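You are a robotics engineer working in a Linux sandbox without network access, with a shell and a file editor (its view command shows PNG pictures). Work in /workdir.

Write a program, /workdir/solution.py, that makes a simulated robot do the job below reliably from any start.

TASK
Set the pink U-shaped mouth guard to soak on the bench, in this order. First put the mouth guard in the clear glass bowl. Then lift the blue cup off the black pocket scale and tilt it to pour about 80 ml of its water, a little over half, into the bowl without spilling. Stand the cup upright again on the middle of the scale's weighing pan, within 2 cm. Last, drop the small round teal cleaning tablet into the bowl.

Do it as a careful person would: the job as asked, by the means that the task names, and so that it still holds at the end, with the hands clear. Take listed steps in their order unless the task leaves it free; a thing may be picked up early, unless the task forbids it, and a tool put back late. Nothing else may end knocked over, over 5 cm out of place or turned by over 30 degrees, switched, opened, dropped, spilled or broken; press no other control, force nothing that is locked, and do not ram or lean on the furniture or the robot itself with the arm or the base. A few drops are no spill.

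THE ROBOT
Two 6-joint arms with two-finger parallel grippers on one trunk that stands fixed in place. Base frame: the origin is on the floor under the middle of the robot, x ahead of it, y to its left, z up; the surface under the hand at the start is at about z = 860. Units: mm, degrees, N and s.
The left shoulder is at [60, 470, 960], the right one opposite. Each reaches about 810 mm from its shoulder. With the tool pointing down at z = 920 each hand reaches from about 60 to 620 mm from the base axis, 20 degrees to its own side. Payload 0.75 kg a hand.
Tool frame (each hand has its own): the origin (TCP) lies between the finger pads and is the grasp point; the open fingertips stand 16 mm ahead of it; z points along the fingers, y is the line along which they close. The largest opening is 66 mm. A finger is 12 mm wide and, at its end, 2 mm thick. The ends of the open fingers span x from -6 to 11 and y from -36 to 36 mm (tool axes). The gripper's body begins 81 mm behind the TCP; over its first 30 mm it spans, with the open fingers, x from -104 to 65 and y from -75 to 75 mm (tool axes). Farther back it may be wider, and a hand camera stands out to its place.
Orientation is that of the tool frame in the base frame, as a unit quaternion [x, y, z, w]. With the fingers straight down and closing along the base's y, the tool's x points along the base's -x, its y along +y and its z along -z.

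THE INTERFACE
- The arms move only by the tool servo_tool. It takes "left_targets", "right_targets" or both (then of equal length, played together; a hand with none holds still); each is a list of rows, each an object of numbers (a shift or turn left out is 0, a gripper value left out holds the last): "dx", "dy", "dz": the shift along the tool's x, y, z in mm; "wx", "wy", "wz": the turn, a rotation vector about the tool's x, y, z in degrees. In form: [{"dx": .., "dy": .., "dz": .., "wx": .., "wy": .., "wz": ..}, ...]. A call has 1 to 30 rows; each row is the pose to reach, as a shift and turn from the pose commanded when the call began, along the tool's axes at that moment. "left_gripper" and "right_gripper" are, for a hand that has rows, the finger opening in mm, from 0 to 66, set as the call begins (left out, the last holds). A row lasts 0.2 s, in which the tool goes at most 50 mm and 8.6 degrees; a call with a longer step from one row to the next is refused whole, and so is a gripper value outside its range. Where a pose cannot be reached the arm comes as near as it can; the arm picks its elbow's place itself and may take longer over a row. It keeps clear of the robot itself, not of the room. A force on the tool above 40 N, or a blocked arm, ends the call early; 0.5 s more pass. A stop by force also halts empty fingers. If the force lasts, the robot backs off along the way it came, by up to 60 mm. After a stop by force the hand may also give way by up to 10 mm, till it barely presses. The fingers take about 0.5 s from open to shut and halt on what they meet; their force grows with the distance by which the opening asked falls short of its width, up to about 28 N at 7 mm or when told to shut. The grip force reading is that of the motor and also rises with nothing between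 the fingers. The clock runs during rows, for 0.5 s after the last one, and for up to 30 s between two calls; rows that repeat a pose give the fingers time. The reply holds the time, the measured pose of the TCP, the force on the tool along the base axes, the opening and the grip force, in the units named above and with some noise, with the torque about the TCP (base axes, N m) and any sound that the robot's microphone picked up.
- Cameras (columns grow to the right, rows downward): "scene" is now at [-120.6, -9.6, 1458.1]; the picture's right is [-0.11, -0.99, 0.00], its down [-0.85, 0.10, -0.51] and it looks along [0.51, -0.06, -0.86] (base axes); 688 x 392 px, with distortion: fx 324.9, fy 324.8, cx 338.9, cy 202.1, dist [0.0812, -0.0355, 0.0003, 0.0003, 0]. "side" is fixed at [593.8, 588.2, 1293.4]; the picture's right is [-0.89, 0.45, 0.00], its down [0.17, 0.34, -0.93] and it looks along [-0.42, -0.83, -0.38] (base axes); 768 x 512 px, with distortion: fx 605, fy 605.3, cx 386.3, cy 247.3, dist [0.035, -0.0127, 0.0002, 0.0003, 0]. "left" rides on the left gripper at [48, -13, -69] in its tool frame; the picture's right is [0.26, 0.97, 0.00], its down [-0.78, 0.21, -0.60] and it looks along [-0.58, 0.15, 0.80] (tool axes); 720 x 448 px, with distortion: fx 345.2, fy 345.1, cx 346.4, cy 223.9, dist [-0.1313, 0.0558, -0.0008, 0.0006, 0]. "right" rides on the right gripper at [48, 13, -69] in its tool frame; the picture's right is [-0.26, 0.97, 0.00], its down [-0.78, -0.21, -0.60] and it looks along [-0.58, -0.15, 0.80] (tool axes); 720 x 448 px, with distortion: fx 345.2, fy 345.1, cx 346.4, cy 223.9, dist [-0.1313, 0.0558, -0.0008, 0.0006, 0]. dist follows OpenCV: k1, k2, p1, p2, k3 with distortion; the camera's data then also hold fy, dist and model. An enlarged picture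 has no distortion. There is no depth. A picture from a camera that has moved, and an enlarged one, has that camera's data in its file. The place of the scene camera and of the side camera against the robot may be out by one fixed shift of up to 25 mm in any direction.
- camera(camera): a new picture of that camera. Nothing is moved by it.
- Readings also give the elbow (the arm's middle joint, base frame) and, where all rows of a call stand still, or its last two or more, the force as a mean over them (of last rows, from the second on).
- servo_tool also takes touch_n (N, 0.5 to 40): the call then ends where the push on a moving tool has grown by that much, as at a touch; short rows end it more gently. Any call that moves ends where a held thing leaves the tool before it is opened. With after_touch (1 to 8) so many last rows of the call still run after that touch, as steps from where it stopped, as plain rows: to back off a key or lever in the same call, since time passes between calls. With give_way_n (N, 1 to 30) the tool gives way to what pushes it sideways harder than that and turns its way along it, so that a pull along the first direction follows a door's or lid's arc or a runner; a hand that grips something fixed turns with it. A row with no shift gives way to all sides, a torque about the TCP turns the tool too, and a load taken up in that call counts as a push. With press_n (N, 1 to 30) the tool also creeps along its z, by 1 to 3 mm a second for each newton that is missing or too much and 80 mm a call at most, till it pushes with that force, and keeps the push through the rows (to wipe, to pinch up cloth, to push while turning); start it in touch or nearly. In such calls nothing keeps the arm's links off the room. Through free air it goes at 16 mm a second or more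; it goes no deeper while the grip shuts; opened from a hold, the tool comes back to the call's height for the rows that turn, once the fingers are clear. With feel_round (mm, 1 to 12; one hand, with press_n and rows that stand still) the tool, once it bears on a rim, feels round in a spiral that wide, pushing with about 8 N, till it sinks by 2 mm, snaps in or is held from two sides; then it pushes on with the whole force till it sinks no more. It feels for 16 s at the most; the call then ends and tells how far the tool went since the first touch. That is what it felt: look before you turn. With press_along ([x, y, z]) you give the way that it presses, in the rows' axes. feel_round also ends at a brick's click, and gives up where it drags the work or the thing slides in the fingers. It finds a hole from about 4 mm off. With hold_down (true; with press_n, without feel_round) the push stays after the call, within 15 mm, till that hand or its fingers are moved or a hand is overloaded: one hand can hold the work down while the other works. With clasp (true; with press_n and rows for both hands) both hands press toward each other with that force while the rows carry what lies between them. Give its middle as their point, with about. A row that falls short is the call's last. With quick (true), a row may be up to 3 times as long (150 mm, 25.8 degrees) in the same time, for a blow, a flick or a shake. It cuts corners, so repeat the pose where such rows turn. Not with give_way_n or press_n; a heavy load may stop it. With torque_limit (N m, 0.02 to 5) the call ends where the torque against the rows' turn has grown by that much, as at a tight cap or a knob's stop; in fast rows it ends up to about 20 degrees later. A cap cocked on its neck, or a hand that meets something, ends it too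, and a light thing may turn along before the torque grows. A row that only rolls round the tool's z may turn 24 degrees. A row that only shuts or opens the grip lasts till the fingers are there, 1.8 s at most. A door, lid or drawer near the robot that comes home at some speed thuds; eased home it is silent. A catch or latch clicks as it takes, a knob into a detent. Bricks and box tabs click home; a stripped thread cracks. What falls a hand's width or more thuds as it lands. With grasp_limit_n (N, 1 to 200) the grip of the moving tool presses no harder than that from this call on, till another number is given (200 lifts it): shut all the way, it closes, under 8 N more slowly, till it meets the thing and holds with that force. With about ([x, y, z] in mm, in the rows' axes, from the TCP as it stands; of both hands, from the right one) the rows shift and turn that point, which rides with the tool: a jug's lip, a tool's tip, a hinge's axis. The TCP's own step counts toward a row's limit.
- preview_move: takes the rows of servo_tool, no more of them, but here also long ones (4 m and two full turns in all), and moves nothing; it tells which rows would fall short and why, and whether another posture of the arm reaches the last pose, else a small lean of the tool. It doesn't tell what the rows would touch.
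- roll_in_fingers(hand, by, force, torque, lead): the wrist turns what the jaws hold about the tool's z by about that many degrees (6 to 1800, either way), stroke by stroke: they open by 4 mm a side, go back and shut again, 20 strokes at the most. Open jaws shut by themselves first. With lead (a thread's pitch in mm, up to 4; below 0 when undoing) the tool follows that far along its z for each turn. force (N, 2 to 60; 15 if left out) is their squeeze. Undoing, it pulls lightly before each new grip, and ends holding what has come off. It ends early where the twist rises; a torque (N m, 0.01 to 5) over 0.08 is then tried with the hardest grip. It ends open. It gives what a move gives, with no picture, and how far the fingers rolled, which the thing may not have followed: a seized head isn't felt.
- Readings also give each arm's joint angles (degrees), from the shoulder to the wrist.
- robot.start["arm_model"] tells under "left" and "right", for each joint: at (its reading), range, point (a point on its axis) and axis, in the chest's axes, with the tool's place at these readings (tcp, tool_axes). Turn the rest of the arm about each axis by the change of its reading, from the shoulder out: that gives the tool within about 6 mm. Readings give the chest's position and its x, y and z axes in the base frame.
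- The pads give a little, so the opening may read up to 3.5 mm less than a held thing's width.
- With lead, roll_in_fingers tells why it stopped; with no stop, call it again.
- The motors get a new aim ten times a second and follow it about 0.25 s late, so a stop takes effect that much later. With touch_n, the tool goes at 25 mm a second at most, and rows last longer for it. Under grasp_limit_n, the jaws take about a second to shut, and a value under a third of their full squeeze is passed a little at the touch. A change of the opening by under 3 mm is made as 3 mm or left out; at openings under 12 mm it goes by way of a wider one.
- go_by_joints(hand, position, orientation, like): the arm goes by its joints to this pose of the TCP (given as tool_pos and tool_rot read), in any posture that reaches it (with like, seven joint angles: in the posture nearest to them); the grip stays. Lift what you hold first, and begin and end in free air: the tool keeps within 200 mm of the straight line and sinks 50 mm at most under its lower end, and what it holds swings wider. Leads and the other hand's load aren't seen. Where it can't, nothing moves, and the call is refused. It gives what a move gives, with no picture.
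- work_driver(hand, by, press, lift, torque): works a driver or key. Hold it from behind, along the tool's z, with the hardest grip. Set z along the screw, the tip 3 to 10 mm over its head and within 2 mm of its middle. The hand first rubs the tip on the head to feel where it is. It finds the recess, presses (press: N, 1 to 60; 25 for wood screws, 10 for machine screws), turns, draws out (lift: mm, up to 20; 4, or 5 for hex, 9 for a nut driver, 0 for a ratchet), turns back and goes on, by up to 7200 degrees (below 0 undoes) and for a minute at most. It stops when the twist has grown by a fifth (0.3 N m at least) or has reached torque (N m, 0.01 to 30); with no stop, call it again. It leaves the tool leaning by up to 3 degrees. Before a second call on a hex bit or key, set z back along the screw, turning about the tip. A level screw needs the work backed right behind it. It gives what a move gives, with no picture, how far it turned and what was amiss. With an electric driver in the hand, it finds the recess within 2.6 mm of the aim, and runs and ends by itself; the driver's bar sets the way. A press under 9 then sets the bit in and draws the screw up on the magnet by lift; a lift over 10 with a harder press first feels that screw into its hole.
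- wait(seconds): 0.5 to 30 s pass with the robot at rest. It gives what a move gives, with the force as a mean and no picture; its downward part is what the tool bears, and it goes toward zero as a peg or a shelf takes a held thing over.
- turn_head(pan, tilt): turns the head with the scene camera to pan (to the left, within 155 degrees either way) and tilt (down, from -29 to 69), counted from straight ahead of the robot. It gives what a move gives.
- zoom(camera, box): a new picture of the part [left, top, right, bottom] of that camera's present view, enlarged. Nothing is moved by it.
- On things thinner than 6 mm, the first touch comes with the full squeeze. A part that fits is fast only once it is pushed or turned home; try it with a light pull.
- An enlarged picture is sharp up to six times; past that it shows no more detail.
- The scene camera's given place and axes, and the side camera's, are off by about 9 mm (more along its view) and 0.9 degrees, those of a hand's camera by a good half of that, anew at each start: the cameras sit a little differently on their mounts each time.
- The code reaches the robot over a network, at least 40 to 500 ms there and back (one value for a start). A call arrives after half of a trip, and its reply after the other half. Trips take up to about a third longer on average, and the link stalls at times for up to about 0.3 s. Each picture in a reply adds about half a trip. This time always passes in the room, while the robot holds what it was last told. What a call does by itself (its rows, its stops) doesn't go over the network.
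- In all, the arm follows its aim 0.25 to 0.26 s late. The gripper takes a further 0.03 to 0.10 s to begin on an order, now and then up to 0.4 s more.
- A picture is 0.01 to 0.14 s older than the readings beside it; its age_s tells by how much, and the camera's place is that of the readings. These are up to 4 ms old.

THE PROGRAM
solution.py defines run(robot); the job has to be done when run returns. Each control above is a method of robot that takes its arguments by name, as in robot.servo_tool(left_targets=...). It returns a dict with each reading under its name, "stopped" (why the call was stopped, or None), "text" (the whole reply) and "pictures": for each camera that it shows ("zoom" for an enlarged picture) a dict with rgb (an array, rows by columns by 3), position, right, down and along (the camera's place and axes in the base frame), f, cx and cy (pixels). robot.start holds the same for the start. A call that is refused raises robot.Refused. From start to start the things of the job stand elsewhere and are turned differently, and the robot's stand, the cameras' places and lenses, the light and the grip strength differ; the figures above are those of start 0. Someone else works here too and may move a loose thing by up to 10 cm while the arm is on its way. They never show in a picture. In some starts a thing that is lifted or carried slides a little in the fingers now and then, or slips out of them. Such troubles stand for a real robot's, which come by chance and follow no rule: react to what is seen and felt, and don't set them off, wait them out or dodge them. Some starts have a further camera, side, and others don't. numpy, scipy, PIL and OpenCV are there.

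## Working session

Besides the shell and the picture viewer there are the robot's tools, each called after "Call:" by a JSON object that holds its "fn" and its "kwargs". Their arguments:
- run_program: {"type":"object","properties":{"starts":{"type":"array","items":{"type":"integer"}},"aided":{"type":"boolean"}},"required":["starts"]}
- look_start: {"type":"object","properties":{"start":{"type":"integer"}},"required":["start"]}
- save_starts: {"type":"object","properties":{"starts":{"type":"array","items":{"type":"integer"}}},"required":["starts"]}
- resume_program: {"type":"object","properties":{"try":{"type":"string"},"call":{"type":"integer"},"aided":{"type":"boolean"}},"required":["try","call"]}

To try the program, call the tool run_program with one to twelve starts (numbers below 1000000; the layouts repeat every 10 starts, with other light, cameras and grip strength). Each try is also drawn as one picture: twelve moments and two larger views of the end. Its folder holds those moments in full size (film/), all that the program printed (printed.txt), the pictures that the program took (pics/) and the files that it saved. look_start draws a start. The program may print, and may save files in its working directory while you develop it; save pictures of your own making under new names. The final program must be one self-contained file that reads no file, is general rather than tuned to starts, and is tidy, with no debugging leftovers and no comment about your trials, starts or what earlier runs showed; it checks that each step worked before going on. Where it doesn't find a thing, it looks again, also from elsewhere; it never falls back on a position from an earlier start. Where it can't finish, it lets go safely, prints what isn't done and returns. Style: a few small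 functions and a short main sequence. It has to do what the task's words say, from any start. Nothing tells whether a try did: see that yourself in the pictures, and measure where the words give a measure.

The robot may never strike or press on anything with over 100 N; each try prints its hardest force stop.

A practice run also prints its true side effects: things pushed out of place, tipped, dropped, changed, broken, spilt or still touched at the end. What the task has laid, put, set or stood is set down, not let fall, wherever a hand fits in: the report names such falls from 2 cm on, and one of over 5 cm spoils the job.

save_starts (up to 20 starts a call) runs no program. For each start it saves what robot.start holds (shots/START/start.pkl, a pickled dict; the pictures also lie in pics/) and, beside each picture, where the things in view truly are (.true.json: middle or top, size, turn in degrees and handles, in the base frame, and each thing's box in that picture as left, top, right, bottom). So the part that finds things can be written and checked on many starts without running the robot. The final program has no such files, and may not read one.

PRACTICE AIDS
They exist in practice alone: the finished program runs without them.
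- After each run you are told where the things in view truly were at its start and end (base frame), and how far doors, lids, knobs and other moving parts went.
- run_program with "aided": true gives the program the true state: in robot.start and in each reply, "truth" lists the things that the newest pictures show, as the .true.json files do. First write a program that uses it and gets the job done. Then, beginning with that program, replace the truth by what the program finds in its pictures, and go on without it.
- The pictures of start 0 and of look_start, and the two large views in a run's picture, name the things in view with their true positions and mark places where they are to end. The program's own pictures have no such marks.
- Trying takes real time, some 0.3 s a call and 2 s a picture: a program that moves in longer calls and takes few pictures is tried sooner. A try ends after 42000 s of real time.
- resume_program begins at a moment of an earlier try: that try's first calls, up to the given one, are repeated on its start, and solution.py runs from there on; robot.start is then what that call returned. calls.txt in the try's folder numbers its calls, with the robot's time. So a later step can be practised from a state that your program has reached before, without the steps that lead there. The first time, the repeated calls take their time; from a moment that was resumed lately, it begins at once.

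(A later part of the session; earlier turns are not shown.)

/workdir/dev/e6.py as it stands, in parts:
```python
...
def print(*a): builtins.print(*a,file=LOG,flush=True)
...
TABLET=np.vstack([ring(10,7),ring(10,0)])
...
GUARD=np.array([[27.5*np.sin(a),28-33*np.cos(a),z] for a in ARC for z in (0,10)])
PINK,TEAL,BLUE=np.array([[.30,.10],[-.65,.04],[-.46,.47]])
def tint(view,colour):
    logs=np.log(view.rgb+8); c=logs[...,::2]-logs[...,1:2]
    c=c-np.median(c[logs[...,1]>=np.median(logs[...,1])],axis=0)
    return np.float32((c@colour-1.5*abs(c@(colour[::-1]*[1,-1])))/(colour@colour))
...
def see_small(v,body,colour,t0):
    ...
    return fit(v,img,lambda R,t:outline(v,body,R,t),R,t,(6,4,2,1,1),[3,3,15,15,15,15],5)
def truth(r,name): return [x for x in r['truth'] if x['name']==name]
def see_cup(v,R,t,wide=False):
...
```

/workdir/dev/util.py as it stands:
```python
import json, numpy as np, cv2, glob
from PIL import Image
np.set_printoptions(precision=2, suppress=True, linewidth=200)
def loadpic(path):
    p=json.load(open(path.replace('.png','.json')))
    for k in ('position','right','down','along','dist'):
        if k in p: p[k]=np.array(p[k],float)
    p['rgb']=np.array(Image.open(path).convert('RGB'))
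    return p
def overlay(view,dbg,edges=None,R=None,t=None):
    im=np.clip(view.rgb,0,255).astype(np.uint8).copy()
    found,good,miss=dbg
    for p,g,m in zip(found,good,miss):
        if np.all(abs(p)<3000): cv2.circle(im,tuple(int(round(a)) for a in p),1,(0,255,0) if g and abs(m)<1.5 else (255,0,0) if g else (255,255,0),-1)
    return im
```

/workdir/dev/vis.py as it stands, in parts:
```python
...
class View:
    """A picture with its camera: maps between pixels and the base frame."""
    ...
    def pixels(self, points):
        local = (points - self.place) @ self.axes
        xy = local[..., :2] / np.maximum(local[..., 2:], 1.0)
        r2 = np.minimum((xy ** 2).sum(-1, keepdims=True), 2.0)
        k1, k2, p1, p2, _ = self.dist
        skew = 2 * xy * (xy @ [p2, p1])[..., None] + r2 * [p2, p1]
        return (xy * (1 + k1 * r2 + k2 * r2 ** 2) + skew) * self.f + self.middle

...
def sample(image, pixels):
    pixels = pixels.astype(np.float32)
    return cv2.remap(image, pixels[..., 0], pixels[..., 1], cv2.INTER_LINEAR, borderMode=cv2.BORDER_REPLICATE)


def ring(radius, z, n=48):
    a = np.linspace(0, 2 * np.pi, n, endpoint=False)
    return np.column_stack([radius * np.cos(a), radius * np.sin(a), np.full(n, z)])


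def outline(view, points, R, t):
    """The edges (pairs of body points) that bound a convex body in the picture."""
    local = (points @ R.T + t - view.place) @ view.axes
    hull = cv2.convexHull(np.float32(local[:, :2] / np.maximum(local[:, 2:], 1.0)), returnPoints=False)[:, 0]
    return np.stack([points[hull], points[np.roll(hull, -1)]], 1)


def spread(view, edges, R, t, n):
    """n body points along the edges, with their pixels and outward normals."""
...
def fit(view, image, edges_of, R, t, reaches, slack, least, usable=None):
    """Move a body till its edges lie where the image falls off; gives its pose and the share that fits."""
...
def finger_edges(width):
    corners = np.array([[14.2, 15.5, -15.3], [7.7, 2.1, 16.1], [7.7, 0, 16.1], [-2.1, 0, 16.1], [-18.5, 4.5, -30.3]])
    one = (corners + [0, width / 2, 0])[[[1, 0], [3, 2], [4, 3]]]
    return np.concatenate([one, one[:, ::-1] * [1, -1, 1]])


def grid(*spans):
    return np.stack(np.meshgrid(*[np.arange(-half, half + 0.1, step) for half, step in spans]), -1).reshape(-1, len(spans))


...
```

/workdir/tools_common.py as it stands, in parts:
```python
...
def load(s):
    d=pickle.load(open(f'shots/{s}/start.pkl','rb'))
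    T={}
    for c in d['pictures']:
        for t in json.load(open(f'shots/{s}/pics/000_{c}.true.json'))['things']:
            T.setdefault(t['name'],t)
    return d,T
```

View /tmp/m.png

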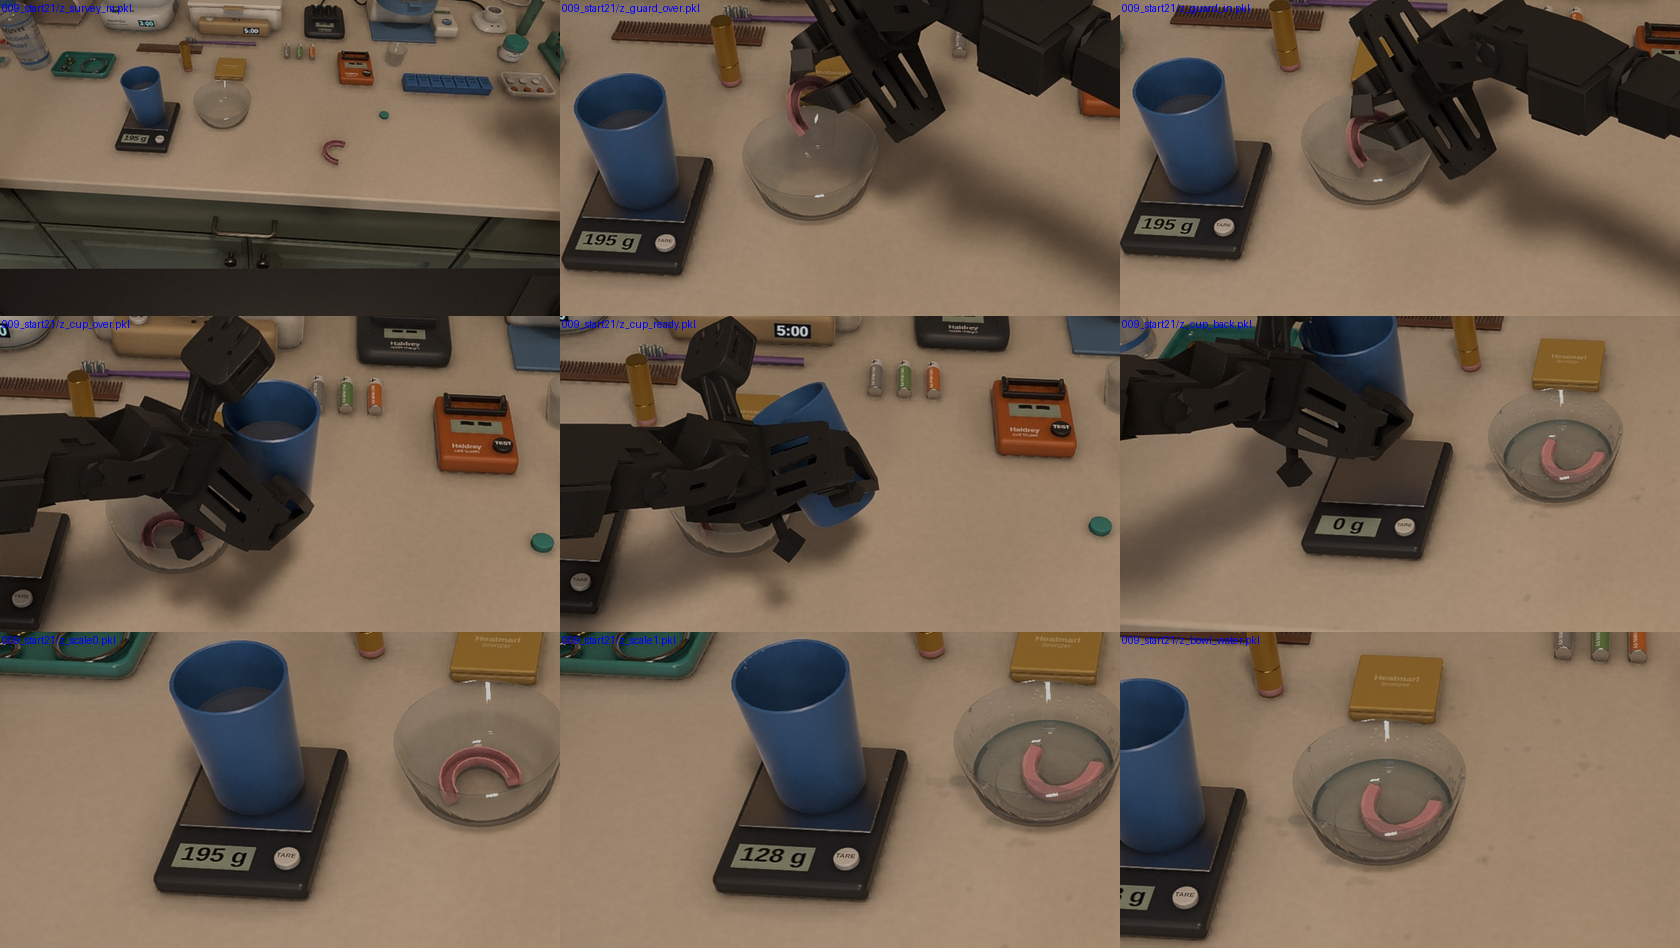

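```bash
cd /workdir; grep -n -B1 -A1 "69.6" runs/009_start20/calls.txt; cat > dev/ik.py <<'E'
import numpy as np
from scipy.spatial.transform import Rotation as Rot
np.set_printoptions(precision=0,suppress=True,linewidth=200)
S=np.array([60,470,960.])
def axes(p,pitch,roll,yaw): 
    d=p-S; return Rot.from_euler('ZYZ',[np.degrees(np.arctan2(d[1],d[0]))+yaw,90+pitch,roll],degrees=True).as_matrix()
def ik(p,R):
    w=p-200*R[:,2]-S; D=np.linalg.norm(w); az=np.arctan2(w[1],w[0]); r=np.hypot(*w[:2])
    if D>605: return D,None
    e=np.arctan2(w[2],r); b=np.arccos((300**2+D*D-305.9**2)/(600*D)); slope=b-e
    F=Rot.from_euler('ZY',[az,np.pi/2+slope]).as_matrix()
    a=Rot.from_matrix(F.T@R).as_euler('ZYZ',degrees=True)
    return D,np.array([-a[0],a[1],-a[2]])
if __name__=='__main__':
  lay={0:((308,-86),(424,125)),1:((491,72),(478,217)),2:((393,-142),(376,159)),4:((456,90),(419,290)),6:((375,-131),(440,82)),7:((450,-113),(420,127)),9:((516,-41),(398,219))}
  for yaw in (-15,-20,-25):
    print('yaw',yaw)
    for k,(b,c) in lay.items():
        c=np.array([*c,899.]); R=axes(c,35,0,yaw); d=axes(c,0,0,yaw)[:,2]; a=R.T@[0,0,1]
        b=np.array([*b,941.]); p=b
        for _ in range(6):
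            u=axes(p,35,-80,yaw)@a*[1,1,0]; p=b-95*u/np.linalg.norm(u)
        pre=c-d*100+[0,0,25]
        print(k,'pre',ik(pre,R)[1],'grasp',ik(c,R)[1],'hover',*np.round(ik(p+[0,0,90],axes(p,35,0,yaw))[:1]),ik(p+[0,0,90],axes(p,35,0,yaw))[1],'pour',p,*np.round(ik(p,axes(p,35,-85,yaw))[:1]),ik(p,axes(p,35,-85,yaw))[1])
E
python3 dev/ik.py; cat > solution.py <<'E'
def run(robot):
    print([l for l in robot.start['text'].split('\n') if not l.startswith(('left_','right_','chest','head'))], robot.start['stopped'], list(robot.start))
E
```

```text
50-50 67.6 s servo_tool
51:51 69.6 s servo_tool
52-52 69.8 s camera
yaw -15
0 pre [ 108.   26. -129.] grasp [ 117.   20. -132.] hover 499.0 [ 36.  29. -45.] pour [ 223. -128.  941.] 473.0 [61. 19. 13.]
1 pre [ 108.   27. -130.] grasp [ 120.   21. -135.] hover 478.0 [ 40.  27. -48.] pour [428.   0. 941.] 451.0 [69. 18.  5.]
2 pre [ 106.   29. -130.] grasp [ 125.   24. -142.] hover 582.0 [ 24.  41. -30.] pour [ 312. -192.  941.] 560.0 [35. 28. 42.]
4 pre [ 100.   32. -127.] grasp [ 128.   26. -146.] hover 443.0 [ 45.  25. -54.] pour [391.  20. 941.] 414.0 [81. 17. -8.]
6 pre [ 107.   24. -125.] grasp [ 108.   18. -121.] hover 565.0 [ 27.  37. -33.] pour [ 293. -179.  941.] 542.0 [40. 25. 36.]
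7 pre [ 108.   26. -129.] grasp [ 118.   20. -133.] hover 586.0 [ 24.  43. -29.] pour [ 374. -170.  941.] 564.0 [34. 29. 43.]
9 pre [ 103.   31. -129.] grasp [ 127.   25. -144.] hover 571.0 [ 26.  39. -32.] pour [ 448. -108.  941.] 548.0 [38. 26. 38.]
yaw -20
0 pre [  98.   32. -125.] grasp [ 106.   25. -126.] hover 496.0 [ 44.  33. -55.] pour [ 219. -120.  941.] 470.0 [66. 24.  5.]
1 pre [  98.   33. -126.] grasp [ 108.   25. -128.] hover 476.0 [ 47.  31. -59.] pour [422.   6. 941.] 448.0 [72. 23. -2.]
2 pre [  96.   35. -127.] grasp [ 114.   27. -135.] hover 579.0 [ 31.  44. -39.] pour [ 308. -184.  941.] 557.0 [43. 32. 31.]
4 pre [  92.   39. -127.] grasp [ 116.   30. -140.] hover 441.0 [ 51.  30. -64.] pour [385.  26. 941.] 411.0 [ 80.  23. -12.]
6 pre [  96.   30. -121.] grasp [  98.   23. -116.] hover 562.0 [ 34.  40. -43.] pour [ 289. -172.  941.] 539.0 [48. 29. 26.]
7 pre [  98.   32. -125.] grasp [ 107.   25. -127.] hover 584.0 [ 30.  45. -38.] pour [ 369. -163.  941.] 562.0 [42. 32. 33.]
9 pre [  94.   37. -127.] grasp [ 115.   29. -138.] hover 568.0 [ 33.  41. -42.] pour [ 443. -101.  941.] 545.0 [46. 30. 28.]
yaw -25
0 pre [  90.   38. -123.] grasp [  98.   29. -122.] hover 495.0 [ 49.  37. -63.] pour [ 217. -112.  941.] 469.0 [68. 29. -1.]
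1 pre [  90.   38. -124.] grasp [ 100.   30. -124.] hover 475.0 [ 51.  36. -67.] pour [417.  13. 941.] 447.0 [72. 29. -6.]
2 pre [  89.   41. -126.] grasp [ 104.   32. -131.] hover 578.0 [ 37.  47. -47.] pour [ 305. -177.  941.] 556.0 [48. 36. 23.]
4 pre [  85.   45. -127.] grasp [ 107.   34. -136.] hover 440.0 [ 55.  35. -72.] pour [380.  33. 941.] 411.0 [ 79.  29. -14.]
6 pre [  89.   36. -118.] grasp [  91.   28. -113.] hover 561.0 [ 39.  44. -51.] pour [ 286. -164.  941.] 538.0 [52. 34. 18.]
7 pre [  90.   38. -123.] grasp [  99.   29. -123.] hover 582.0 [ 36.  48. -46.] pour [ 365. -156.  941.] 560.0 [47. 37. 24.]
9 pre [  87.   43. -127.] grasp [ 106.   33. -134.] hover 567.0 [ 39.  45. -49.] pour [438. -95. 941.] 544.0 [51. 34. 20.]
```

Call:
{"fn": "resume_program", "kwargs": {"try": "009_start20", "call": 51}}

```text
start 20: the program ran to its end; ended at 70 s after 0 calls; force stops 1, the hardest at 50 N; side effects: rinse cup is still touched; picture: runs/010_start20/film.png
truly, at the start (base frame, mm): mouth guard middle [326.0, -324.0, 865.0], turned 149.0 degrees; glass blending bowl middle [308.0, -86.0, 885.0], turned 104.0 degrees; rinse cup middle [424.0, 125.0, 927.0], turned -95.0 degrees; pocket scale pan top [424.0, 125.0, 879.0], turned -95.0 degrees; cleaning tablet middle [454.0, -318.0, 864.0], turned 163.0 degrees; tare button middle [357.0, 96.0, 879.0], slid to -0.0 (shut 0.0, open 3.0); pocket scale middle [404.0, 126.0, 869.0], turned -95.0 degrees; battery test button middle [541.0, -335.0, 883.0], slid to -0.0 (shut 0.0, open 3.0); sunday morning lid middle [518.0, -427.0, 884.0], turned to -0.0 degrees (shut 0.0, open 110.0); battery tester middle [575.0, -315.0, 877.0], turned -95.0 degrees; monday morning lid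 middle [515.0, -453.0, 884.0], turned to -0.0 degrees (shut 0.0, open 110.0); battery contact spring middle [606.0, -292.0, 887.0], slid to -0.0 (shut 0.0, open 3.0); tuesday morning lid middle [513.0, -479.0, 884.0], turned to -0.0 degrees (shut 0.0, open 110.0); lipstick cap middle [589.0, 70.0, 910.0], turned -95.0 degrees; wednesday morning lid middle [511.0, -505.0, 884.0], turned to -0.0 degrees (shut 0.0, open 110.0); lipstick middle [589.0, 70.0, 893.0], turned -95.0 degrees
truly, at the end (base frame, mm): mouth guard middle [311.0, -84.0, 870.0], turned 156.0 degrees; glass blending bowl middle [308.0, -86.0, 885.0], turned 104.0 degrees; rinse cup middle [423.0, 126.0, 952.0], turned -96.0 degrees; pocket scale pan top [424.0, 125.0, 879.0], turned -95.0 degrees; cleaning tablet middle [454.0, -318.0, 864.0], turned 163.0 degrees; pocket scale middle [404.0, 126.0, 869.0], turned -95.0 degrees; tare button middle [357.0, 96.0, 879.0], slid to -0.0 (shut 0.0, open 3.0); lipstick cap middle [589.0, 70.0, 910.0], turned -95.0 degrees; lipstick middle [589.0, 70.0, 893.0], turned -95.0 degrees; bronzer compact lid middle [580.0, -30.0, 872.0], turned to -0.0 degrees (shut 0.0, open 120.0); bronzer compact middle [580.0, -30.0, 864.0], turned -95.0 degrees; bangle middle [599.0, 288.0, 867.0], turned -95.0 degrees; comb middle [669.0, 123.0, 862.0], turned -5.0 degrees; jewelry dish middle [601.0, 310.0, 868.0], turned -95.0 degrees; silver ring middle [586.0, 351.0, 867.0], turned -95.0 degrees; top middle bench drawer middle [438.0, -77.0, 713.0], slid to 0.0 (shut 0.0, open 359.0)
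truly, parts that move: tare button slides from 0 (shut) to 3 (open) mm: -0 at the start, -0 to -0 on the way, -0 at the end; battery test button slides from 0 (shut) to 3 (open) mm: -0 at the start, -0 to -0 on the way, -0 at the end; sunday morning lid turns from 0 (shut) to 110 (open) degrees: -0 at the start, -0 to -0 on the way, -0 at the end; monday morning lid turns from 0 (shut) to 110 (open) degrees: -0 at the start, -0 to -0 on the way, -0 at the end; battery contact spring slides from 0 (shut) to 3 (open) mm: -0 at the start, -0 to -0 on the way, -0 at the end; tuesday morning lid turns from 0 (shut) to 110 (open) degrees: -0 at the start, -0 to -0 on the way, -0 at the end; wednesday morning lid turns from 0 (shut) to 110 (open) degrees: -0 at the start, -0 to -0 on the way, -0 at the end; thursday morning lid turns from 0 (shut) to 110 (open) degrees: -0 at the start, -0 to -0 on the way, -0 at the end
['time: 69.6', "left hand out of reach, approached as far as the arm can: row 6 (row 6: the arm can't take that pose from this posture; short by 9.0 mm and 0.0 degrees)", "left joints allow a turn about the tool's z of: [310.0, -220.0]", 'stops so far: 1, the hardest at 50 N'] None ['stopped', 'text', 'time', 'left_tool_pos', 'left_tool_rot', 'left_force', 'left_moment', 'left_width', 'left_grip_force', 'left_joint angles', 'left_elbow', 'left hand out of reach, approached as far as the arm can', 'right_tool_pos', 'right_tool_rot', 'right_force', 'right_moment', 'right_width', 'right_grip_force', 'right_joint angles', 'right_elbow', "left joints allow a turn about the tool's z of", 'chest position', 'chest axes', 'head pan, tilt', 'stops so far', 'pictures', 'arm_model']
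```

```bash
cd /workdir/dev; cat > hv.py <<'E'
from util import *
from vis import *
import pickle
def handviews(run,side):
    "all hand views of a run with the mount corrected; yields name, view, tool R, tool p"
    nominal={'right':([48,13,-69.]),'left':([48,-13,-69.])}[side]
    s0=pickle.load(open('/workdir/shots/0/start.pkl','rb')); v=View(s0['pictures'][side])
    R0=Rotation.from_quat(s0[side+'_tool_rot']).as_matrix(); M=R0.T@v.axes; m=R0.T@(v.place-s0[side+'_tool_pos'])
    out=[]
    for f in sorted(glob.glob(f'/workdir/runs/{run}/pics/*_{side}.png')):
        v=View(loadpic(f)); R=v.axes@M.T; p=v.place-R@m
        if not out:
            R1,t1,q=fit(v,-v.rgb.mean(2),lambda *_:finger_edges(66),R,p,(12,8,4,2,1,.5),[.35]*3+[6]*3,5)
            mount=R1.T@v.axes,R1.T@(v.place-t1)
        v.axes=R@mount[0]; v.place=p+R@mount[1]; out.append((f[-13:-10],v,R,p))
    return out
E
cat > t4.py <<'E'
from hv import *
src=open('e6.py').read(); exec(src[src.index('CUP='):src.index('def truth')])
ims=[]
for run in ('009_start20','009_start21'):
    for n,v,Rt,p in handviews(run,'right')[1:]:
        if p[2]>990 or p[2]<880: continue
        isg=int(n)<50; body,col=(GUARD,PINK) if isg else (TABLET,TEAL)
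        try: R,t,cost,size=see_small(v,body,col,np.array([*p[:2],860]))
        except Exception as e: continue
        img=np.clip(tint(v,col),0,1)*100
        R,t,q=fit(v,img,lambda R,t:outline(v,body,R,t),R,t,(6,4,2,1,1),[.5,.5,15,15,15,15],5)
        print(run,n,'tcp z',p[2].round(),'t',t,'rel',t-p,'q',round(q,2),np.round(size),round(cost,2))
        u=v.pixels(t+R@[0,14*isg,4]).astype(int); im=overlay(v,fit.debug); h=130 if isg else 65
        im=np.pad(im,((200,200),(200,200),(0,0)))[u[1]+200-h:u[1]+200+h,u[0]+200-h:u[0]+200+h]
        if im.size: ims.append(cv2.resize(im,(300,300),interpolation=cv2.INTER_CUBIC))
ims=ims[:24]; ims+=[ims[0]*0]*(-len(ims)%6)
Image.fromarray(np.vstack([np.hstack(ims[i:i+6]) for i in range(0,len(ims),6)])).save('/tmp/m.png')
E
python3 t4.py
```

```text
009_start20 008 tcp z 979.0 t [ 332.02 -307.23  859.49] rel [   6.08   20.74 -119.03] q 0.65 [40. 56.] 0.41
009_start20 011 tcp z 941.0 t [ 337.17 -311.28  848.8 ] rel [  9.5  -11.49 -92.23] q 0.6 [38. 58.] 0.81
009_start20 013 tcp z 905.0 t [ 334.95 -310.43  845.36] rel [  0.2   -5.07 -59.5 ] q 0.39 [35. 59.] 1.04
009_start20 015 tcp z 882.0 t [ 329.22 -307.56  850.45] rel [-11.89   3.23 -31.46] q 0.39 [34. 60.] 1.16
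009_start20 018 tcp z 881.0 t [ 329.51 -307.8   850.46] rel [-10.32   3.82 -30.24] q 0.37 [35. 60.] 1.07
009_start20 020 tcp z 881.0 t [ 329.98 -307.96  850.57] rel [ -9.16   1.9  -30.15] q 0.37 [35. 60.] 1.09
009_start20 022 tcp z 880.0 t [ 328.87 -307.75  850.47] rel [-11.01   2.37 -29.85] q 0.39 [35. 60.] 1.13
009_start20 029 tcp z 967.0 t [ 349.46 -366.66  856.75] rel [  11.48  -55.64 -110.35] q 0.2 [ 77. 136.] 5.16
009_start20 032 tcp z 977.0 t [ 343.92 -127.8   856.6 ] rel [  23.11  -49.36 -120.13] q 0.04 [ 80. 146.] 5.57
009_start20 092 tcp z 986.0 t [ 457.44 -316.41  848.14] rel [  10.01    0.65 -138.07] q 1.0 [19. 20.] 0.58
009_start20 095 tcp z 940.0 t [ 456.67 -316.35  852.25] rel [  1.73  -1.69 -87.66] q 1.0 [19. 20.] 0.43
009_start20 097 tcp z 911.0 t [ 457.53 -316.67  853.15] rel [  8.61   0.27 -57.66] q 0.99 [19. 21.] 0.39
009_start20 099 tcp z 889.0 t [ 457.43 -316.83  854.87] rel [  7.12   2.56 -34.04] q 0.99 [19. 22.] 0.47
009_start20 101 tcp z 889.0 t [ 457.38 -316.89  855.  ] rel [  7.37   2.64 -33.93] q 1.0 [19. 22.] 0.49
009_start20 104 tcp z 889.0 t [ 457.8  -316.7   854.69] rel [  8.32   2.81 -34.64] q 1.0 [19. 22.] 0.49
009_start20 106 tcp z 890.0 t [ 457.03 -316.22  854.86] rel [  0.73   2.09 -35.2 ] q 1.0 [19. 22.] 0.41
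009_start20 112 tcp z 958.0 t [ 498.08 -311.56  860.  ] rel [ 38.14   6.16 -98.01] q 0.0 [42. 46.] 4.94
009_start21 008 tcp z 973.0 t [ 403.01 -138.26  855.56] rel [   9.67    7.62 -117.13] q 0.67 [39. 56.] 0.5
009_start21 011 tcp z 946.0 t [ 404.41 -137.12  854.24] rel [  1.67  -2.15 -91.3 ] q 0.6 [38. 57.] 0.68
009_start21 013 tcp z 916.0 t [ 403.24 -134.93  855.31] rel [ -4.09   8.08 -60.38] q 0.6 [38. 58.] 0.59
009_start21 015 tcp z 890.0 t [ 402.79 -133.77  851.89] rel [ -1.77   3.01 -38.58] q 0.45 [38. 58.] 0.69
009_start21 017 tcp z 884.0 t [ 404.76 -134.49  847.65] rel [  1.16   0.   -35.86] q 0.46 [37. 59.] 0.79
009_start21 019 tcp z 885.0 t [ 400.95 -134.41  846.29] rel [ -6.36  -3.6  -38.95] q 0.36 [34. 59.] 1.08
009_start21 022 tcp z 885.0 t [ 401.47 -134.89  845.68] rel [ -5.83  -4.08 -39.56] q 0.37 [34. 59.] 1.08
009_start21 028 tcp z 946.0 t [ 401.6  -151.77  891.44] rel [ -7.79 -17.42 -54.36] q 0.28 [ 59. 106.] 3.38
009_start21 032 tcp z 961.0 t [545.88  95.02 873.98] rel [ 37.04  25.75 -87.19] q 0.31 [ 65. 122.] 4.37
009_start21 088 tcp z 975.0 t [ 495.94 -269.6   847.62] rel [   6.37   -7.9  -127.82] q 1.0 [19. 20.] 0.65
009_start21 091 tcp z 937.0 t [ 495.89 -266.56  849.26] rel [  4.07  -1.77 -87.42] q 1.0 [19. 20.] 0.57
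009_start21 093 tcp z 908.0 t [ 496.67 -263.97  850.53] rel [  8.52   3.26 -57.74] q 0.98 [19. 20.] 0.51
009_start21 095 tcp z 887.0 t [ 496.86 -262.57  851.94] rel [  7.59   4.34 -34.73] q 0.98 [19. 21.] 0.41
009_start21 097 tcp z 882.0 t [ 497.35 -262.24  851.97] rel [ 12.71   3.36 -29.57] q 0.93 [19. 21.] 0.51
009_start21 099 tcp z 881.0 t [ 497.65 -262.39  852.08] rel [ 15.41   1.31 -29.4 ] q 0.92 [19. 21.] 0.54
009_start21 102 tcp z 881.0 t [ 497.52 -262.18  851.97] rel [ 17.36   2.23 -29.51] q 0.93 [19. 21.] 0.57
009_start21 108 tcp z 963.0 t [ 497.57 -260.31  848.38] rel [   6.68    2.55 -114.79] q 1.0 [19. 20.] 0.6
```

View /tmp/m.png

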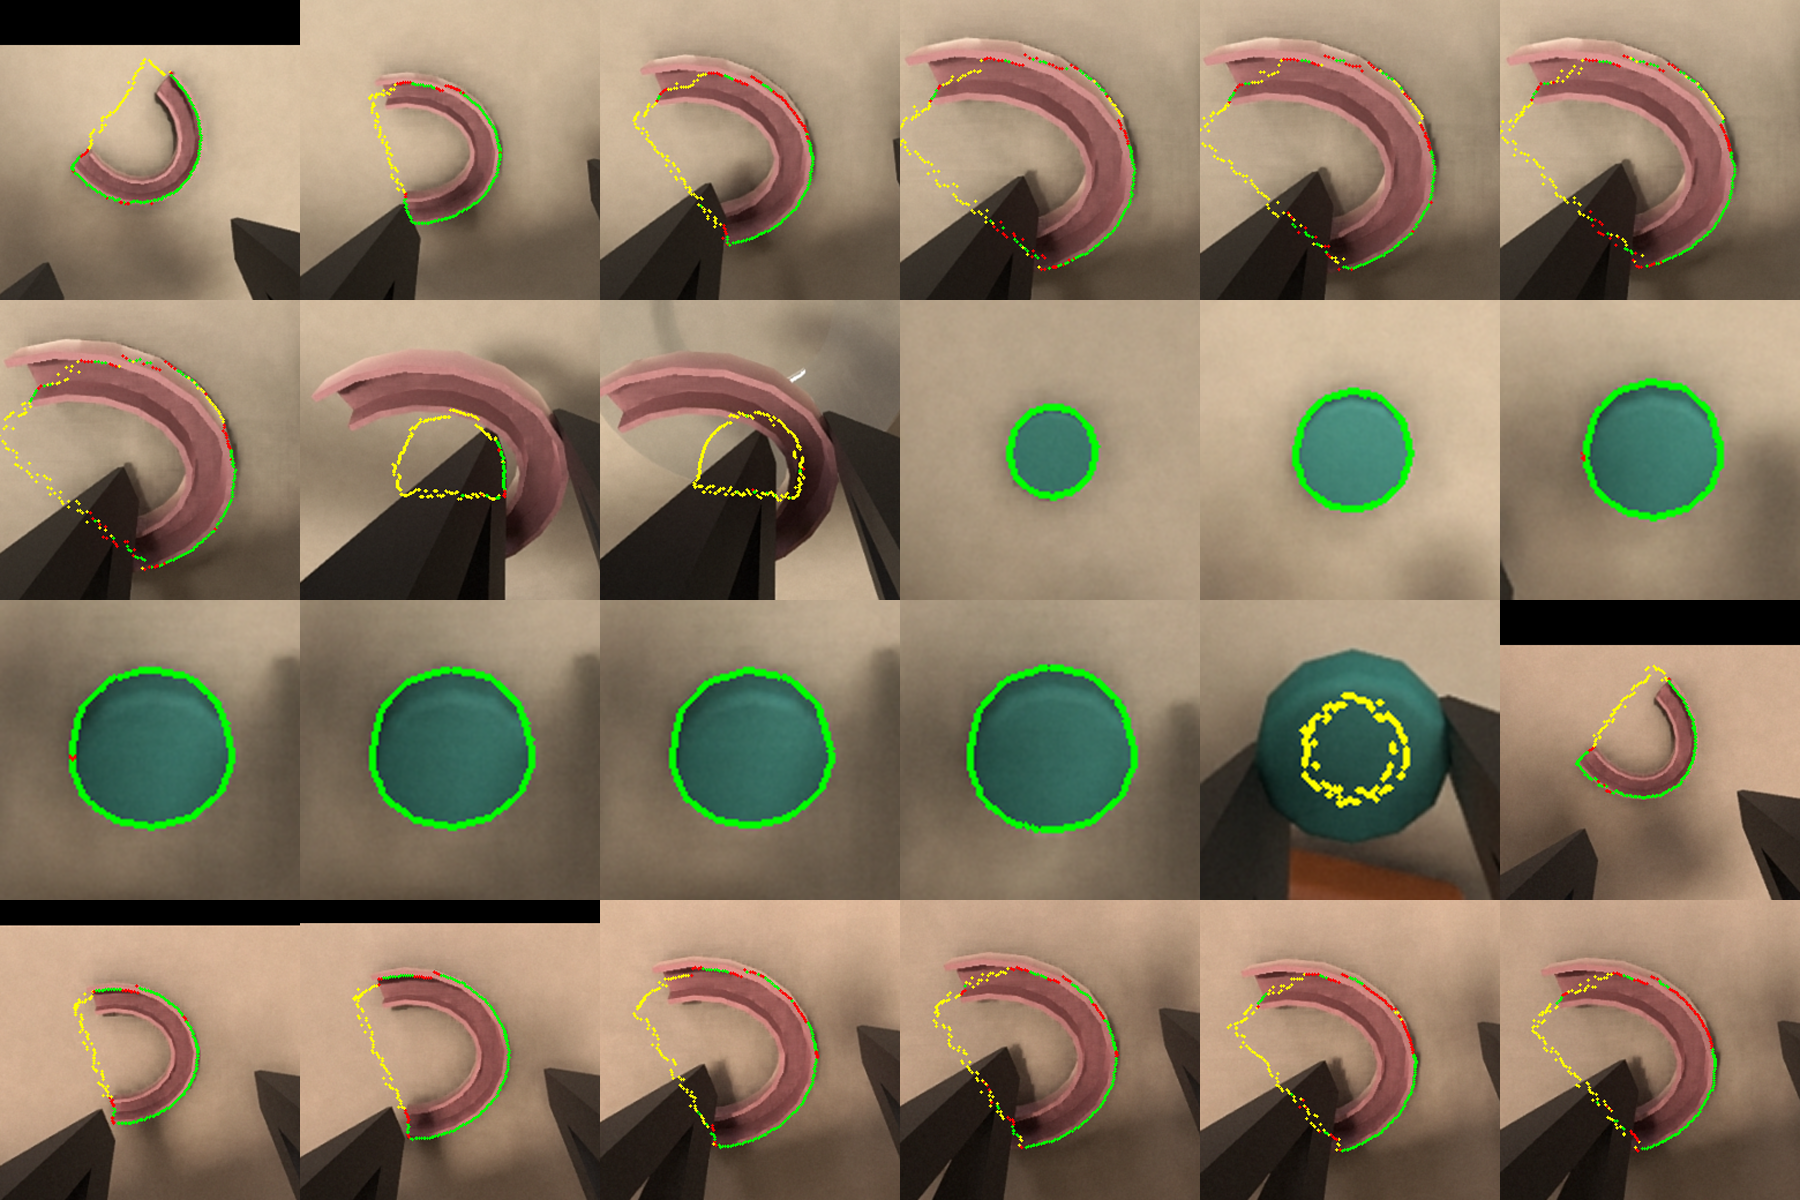

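```bash
cd /workdir/dev; cat > t5.py <<'E'
from hv import *
src=open('e6.py').read(); exec(src[src.index('CUP='):src.index('def truth')])
V=[(run,n,v,p) for run in ('009_start20','009_start21') for n,v,Rt,p in handviews(run,'right')[1:] if int(n)<19]
def model(a,b,end,h): return np.array([[a*np.sin(t),b-5-b*np.cos(t),z] for t in np.radians(np.linspace(-end,end,31)) for z in (0,h)])
def tint2(view,colour):
    logs=np.log(view.rgb+8); c=logs[...,::2]-logs[...,1:2]
    c=c-np.median(c[logs[...,1]>=np.median(logs[...,1])],axis=0)
    return np.float32((c@colour-abs(c@(colour[::-1]*[1,-1])))/(colour@colour))
D=[]
for run,n,v,p in V:
    R,t,cost,size=see_small(v,GUARD,PINK,np.array([*p[:2],860])); D.append((v,np.clip(tint2(v,PINK),0.05,.4)*250,R,t))
def ev(par,show=False):
    body=model(*par); out=[]; ims=[]
    for v,img,R,t in D:
        R,t,q=fit(v,img,lambda R,t:outline(v,body,R,t),R,t,(6,4,2,1,1),[1,1,15,15,15,15],5); out.append([t[2],q])
        u=v.pixels(t+R@[0,14,4]).astype(int); im=overlay(v,fit.debug); h=130
        im=np.pad(im,((200,200),(200,200),(0,0)))[u[1]+200-h:u[1]+200+h,u[0]+200-h:u[0]+200+h]; ims.append(cv2.resize(im,(300,300)))
    out=np.array(out); print(par,out[:,0].round(),out[:,1].mean().round(2))
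    if show: Image.fromarray(np.vstack([np.hstack(ims[:5]),np.hstack(ims[5:10])])).save('/tmp/m.png')
for par in [(27.5,33,106,10),(27.5,30,106,10),(27.5,33,100,10),(27.5,30,112,10),(27.5,28,115,10),(27,31,106,10),(27.5,36,98,10)]: ev(par)
ev((27.5,31,106,10),True)
E
python3 t5.py
```

```text
(27.5, 33, 106, 10) [863. 854. 848. 852. 852. 865. 859. 857. 858. 853.] 0.5
(27.5, 30, 106, 10) [865. 859. 851. 851. 851. 861. 857. 856. 853. 855.] 0.5
(27.5, 33, 100, 10) [864. 861. 852. 852. 853. 865. 862. 860. 855. 856.] 0.51
(27.5, 30, 112, 10) [865. 858. 850. 851. 851. 863. 855. 856. 855. 854.] 0.49
(27.5, 28, 115, 10) [864. 857. 851. 853. 854. 858. 854. 850. 850. 856.] 0.46
(27, 31, 106, 10) [867. 861. 850. 853. 853. 867. 861. 860. 852. 856.] 0.48
(27.5, 36, 98, 10) [865. 859. 851. 855. 856. 869. 863. 862. 858. 856.] 0.43
(27.5, 31, 106, 10) [865. 859. 851. 851. 851. 863. 858. 858. 853. 855.] 0.5
```

View /tmp/m.png

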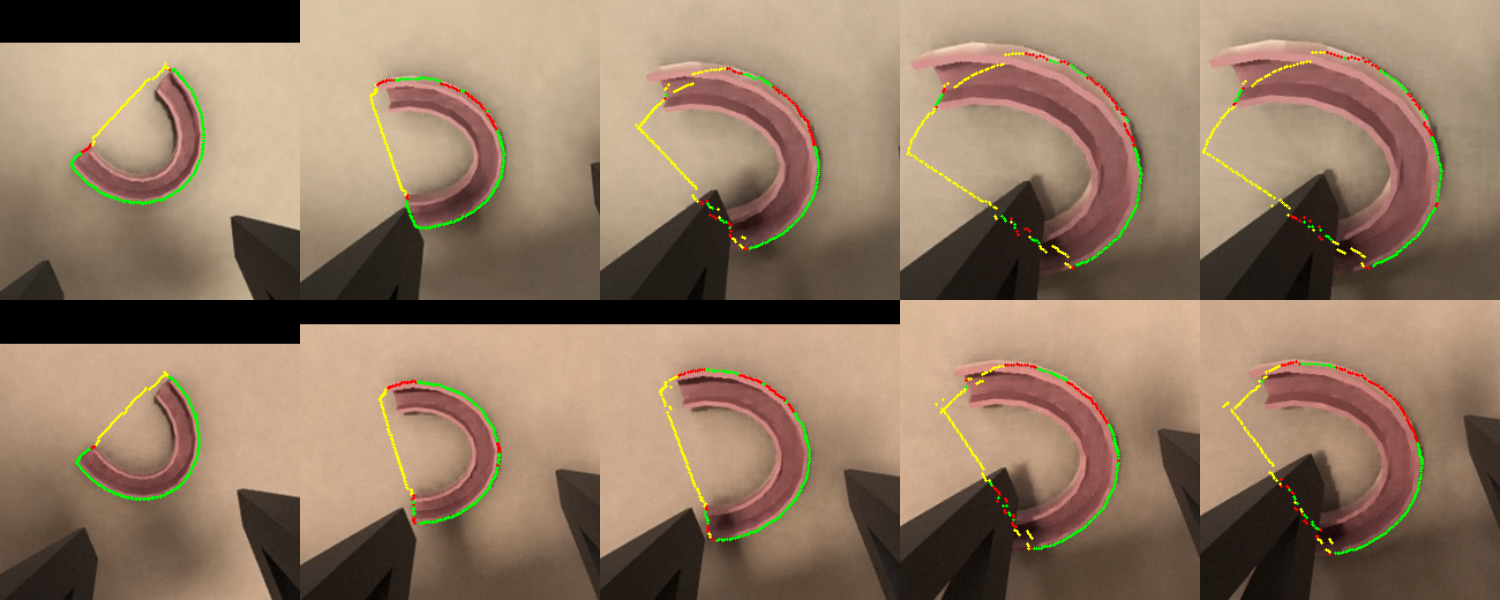

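```bash
cd /workdir/dev; cat > t6.py <<'E'
from hv import *
ims=[]
for f in ['009_start21/z_guard_over','009_start20/z_bowl_guard','009_start20/z_guard_over','009_start21/z_bowl_water']:
    r=pickle.load(open(f'../runs/{f}.pkl','rb')); v=View(r['pictures']['zoom']); L=np.log(cv2.GaussianBlur(v.rgb,(0,0),1.5)+8)
    a=-L[...,0]; b=L[...,2]-L[...,0]
    g=lambda x,s:np.repeat(np.clip(128+(x-np.median(x))*s,0,255)[...,None],3,2)
    ims.append(np.vstack([v.rgb,g(a,400),g(b,1000)])[:,90:540])
Image.fromarray(np.uint8(np.hstack(ims))).resize((1440,940)).save('/tmp/m.png')
E
python3 t6.py
```

```text
(no output)
```

View /tmp/m.png

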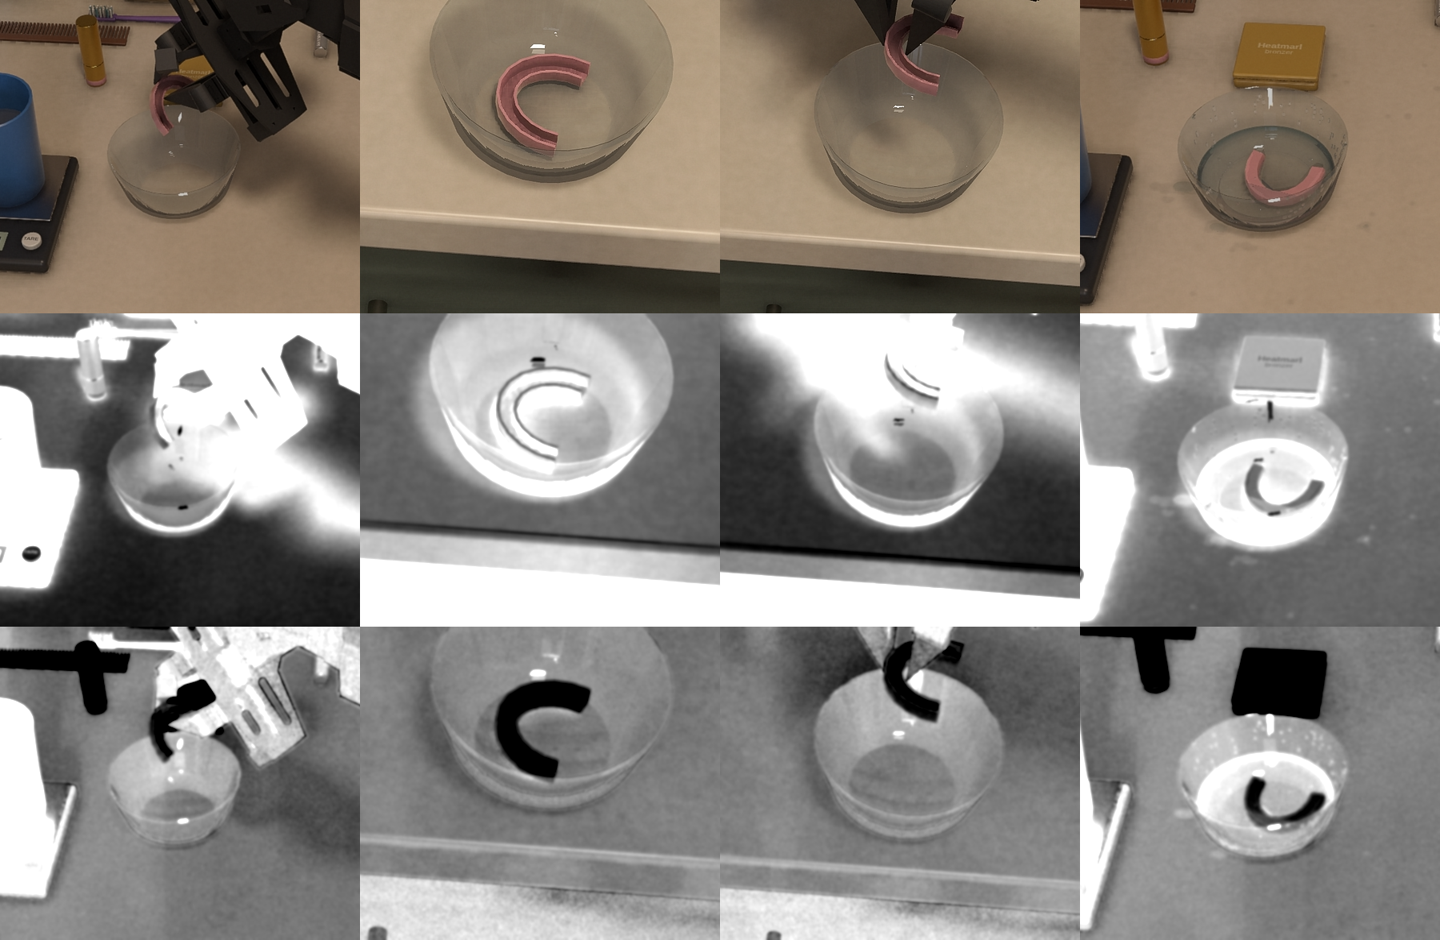

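```bash
cd /workdir/dev; cat > t7.py <<'E'
from hv import *
import time
BOWL=np.vstack([ring(58,51),ring(45,0)])
def scores(view,image,edges,R,t,shifts,gap,cap):
    points,_,normals=spread(view,edges,R,t,60)
    pixels=view.pixels(points@R.T+t+shifts[:,None]); across=normals*gap*view.f[0]/np.linalg.norm(t-view.place)
    image=cv2.GaussianBlur(image,(0,0),0.4*np.linalg.norm(across[0]))
    d=sample(image,pixels-across)-sample(image,pixels+across)
    return (np.clip(d/cap,-1,1)*(abs(d)<8*cap)).mean(1)
def glass(v):
    L=np.log(v.rgb+8); return L[...,2]-1.15*L[...,0]
I=np.eye(3)
def find(v,t,span,step,gap):
    sh=np.c_[grid((span[0],step),(span[1],step))]; sh=np.c_[sh,0*sh[:,0]]
    s=scores(v,glass(v),outline(v,BOWL,I,t),I,t,sh,gap,.025); k=s.argmax()
    return t+sh[k],s[k],s[np.linalg.norm(sh-sh[k],axis=1)>25].max()
for s in range(20):
    d=pickle.load(open(f'../shots/{s}/start.pkl','rb')); T={t['name']:t for t in json.load(open(f'../shots/{s}/pics/000_scene.true.json'))['things']}
    v=View(d['pictures']['scene']); t0=time.time(); t,a,b=find(v,np.array([410,-30,860.]),(200,300),4,4)
    print(s,(t-T['glass blending bowl']['centre'])[:2],round(a,2),round(b,2),end=' | ')
print(time.time()-t0)
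for run in ('009_start20','009_start21'):
  for f in ('survey_m','guard_over','guard_in','survey_cup','bowl_guard','cup_over','cup_ready','bowl_water','tablet_over'):
    r=pickle.load(open(f'../runs/{run}/z_{f}.pkl','rb')); v=View(r['pictures']['zoom']); b=[x['centre'] for x in r['truth'] if 'bowl' in x['name']]
    if not b: continue
    c=np.array([*b[0][:2],860.]); t,a,b=find(v,c,(120,120),4,4); t,a2,_=find(v,t,(30,30),1,2.5); print(run,f,(t-c)[:2],round(a,2),round(b,2),round(a2,2))
E
python3 t7.py
```

```text
0 [10.  0.] 0.99 0.74 | 1 [-25. 146.] 0.74 0.72 | 2 [ 25. -16.] 0.97 0.79 | 3 [38.  0.] 0.92 0.55 | 4 [-2. 16.] 0.76 0.46 | 5 [ 1. 16.] 0.94 0.7 | 6 [ -1. -11.] 0.93 0.7 | 7 [20.  7.] 0.98 0.65 | 8 [21. 14.] 0.89 0.7 | 9 [ 18. -13.] 0.9 0.73 | 10 [26. 16.] 0.97 0.71 | 11 [-45. 130.] 0.75 0.72 | 12 [21. 20.] 0.99 0.61 | 13 [34.  0.] 0.85 0.56 | 14 [30. 12.] 0.87 0.49 | 15 [21. 12.] 0.99 0.8 | 16 [ 23. -19.] 0.83 0.75 | 17 [-8. -5.] 0.99 0.75 | 18 [17. 10.] 0.98 0.73 | 19 [  6. -13.] 0.92 0.6 | 0.07713675498962402
009_start20 survey_m [30.  6.] 1.0 0.35 0.98
009_start20 guard_over [29.  5.] 0.93 0.45 0.95
009_start20 guard_in [29.  6.] 0.6 0.58 0.62
009_start20 survey_cup [30.  5.] 1.0 0.34 0.97
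009_start20 bowl_guard [30.  5.] 0.76 0.41 0.75
009_start20 cup_over [17. 13.] 0.5 0.45 0.57
009_start20 cup_ready [18.  3.] 0.38 0.37 0.47
009_start20 bowl_water [-112.  -29.] 0.16 0.16 0.15
009_start20 tablet_over [ 93. -57.] 0.18 0.18 0.13
009_start21 survey_m [ 7. 15.] 0.88 0.43 0.84
009_start21 guard_over [ 7. 20.] 0.82 0.45 0.73
009_start21 guard_in [ 8. 19.] 0.58 0.53 0.58
009_start21 survey_cup [10. 16.] 0.86 0.38 0.82
009_start21 bowl_guard [11. 14.] 0.86 0.41 0.8
009_start21 cup_over [-15. -34.] 0.47 0.46 0.43
009_start21 cup_ready [  9. -58.] 0.58 0.49 0.52
009_start21 bowl_water [ 6. 16.] 0.83 0.49 0.81
009_start21 tablet_over [ 5. 16.] 0.73 0.58 0.68
```

View /tmp/m.png

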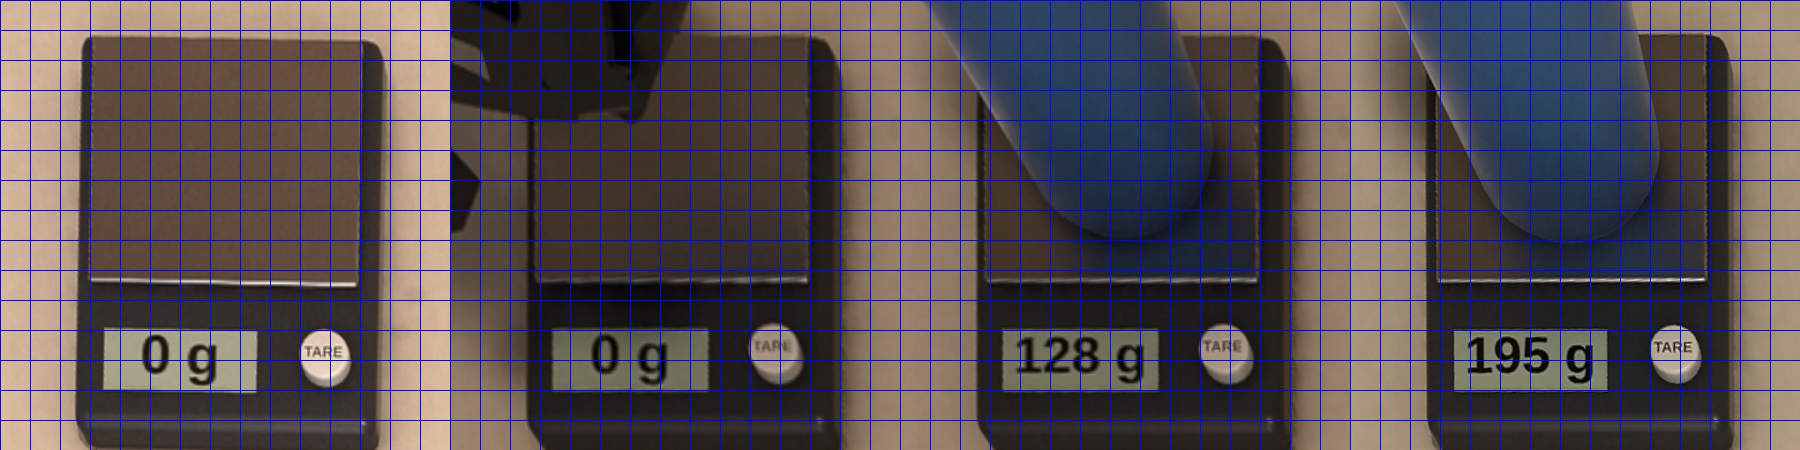

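```bash
cd /workdir/dev; cat > t9.py <<'E'
from hv import *
exec(open('t7.py').read().split('I=np.eye')[0].split('import time')[1])
I=np.eye(3); ims=[]
for run,b in (('009_start20',(308,-86)),('009_start21',(491,72))):
    for n,v,Rt,p in handviews(run,'right'):
        if n!='032': continue
        img=glass(v); L=np.log(v.rgb+8); c=L[...,::2]-L[...,1:2]; ok=L[...,1]>=np.median(L[...,1]); c-=np.median(c[ok],0)
        bad=(c[...,0]>.08)|(L[...,1]<np.median(L[...,1][ok])-1.0)
        t=np.array([*b,860.]); sh=grid((48,4),(48,4),(16,8))
        s=scores(v,np.where(bad,np.nan,img).astype('f4'),outline(v,BOWL,I,t),I,t,sh,2,.025) if 0 else scores(v,img,outline(v,BOWL,I,t),I,t,sh,2.5,.025)
        t=t+sh[s.argmax()]; print(t,s.max())
        R,t,q=fit(v,cv2.GaussianBlur(img,(0,0),1.5)*1000,lambda R,t:outline(v,BOWL,R,t),I,t,(4,3,2,1.5),[3,3,3,15,15,15],3,np.float32(~bad)); print(t,R[:,2]*57,q)
        ims.append(np.vstack([overlay(v,fit.debug),np.repeat(np.uint8(np.clip(128+(img-np.median(img[ok]))*1000,0,255)*~bad)[...,None],3,2)]))
Image.fromarray(np.hstack(ims)).save('/tmp/m.png')
E
python3 t9.py
```

```text
[264. -58. 860.] 0.3344316
[272.33 -61.4  857.13] [-0.08  0.11 57.  ] 0.03333333333333333
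[519.  24. 860.] 0.32190114
[519.64  19.46 859.67] [ 0.9  -1.27 56.98] 0.041666666666666664
```

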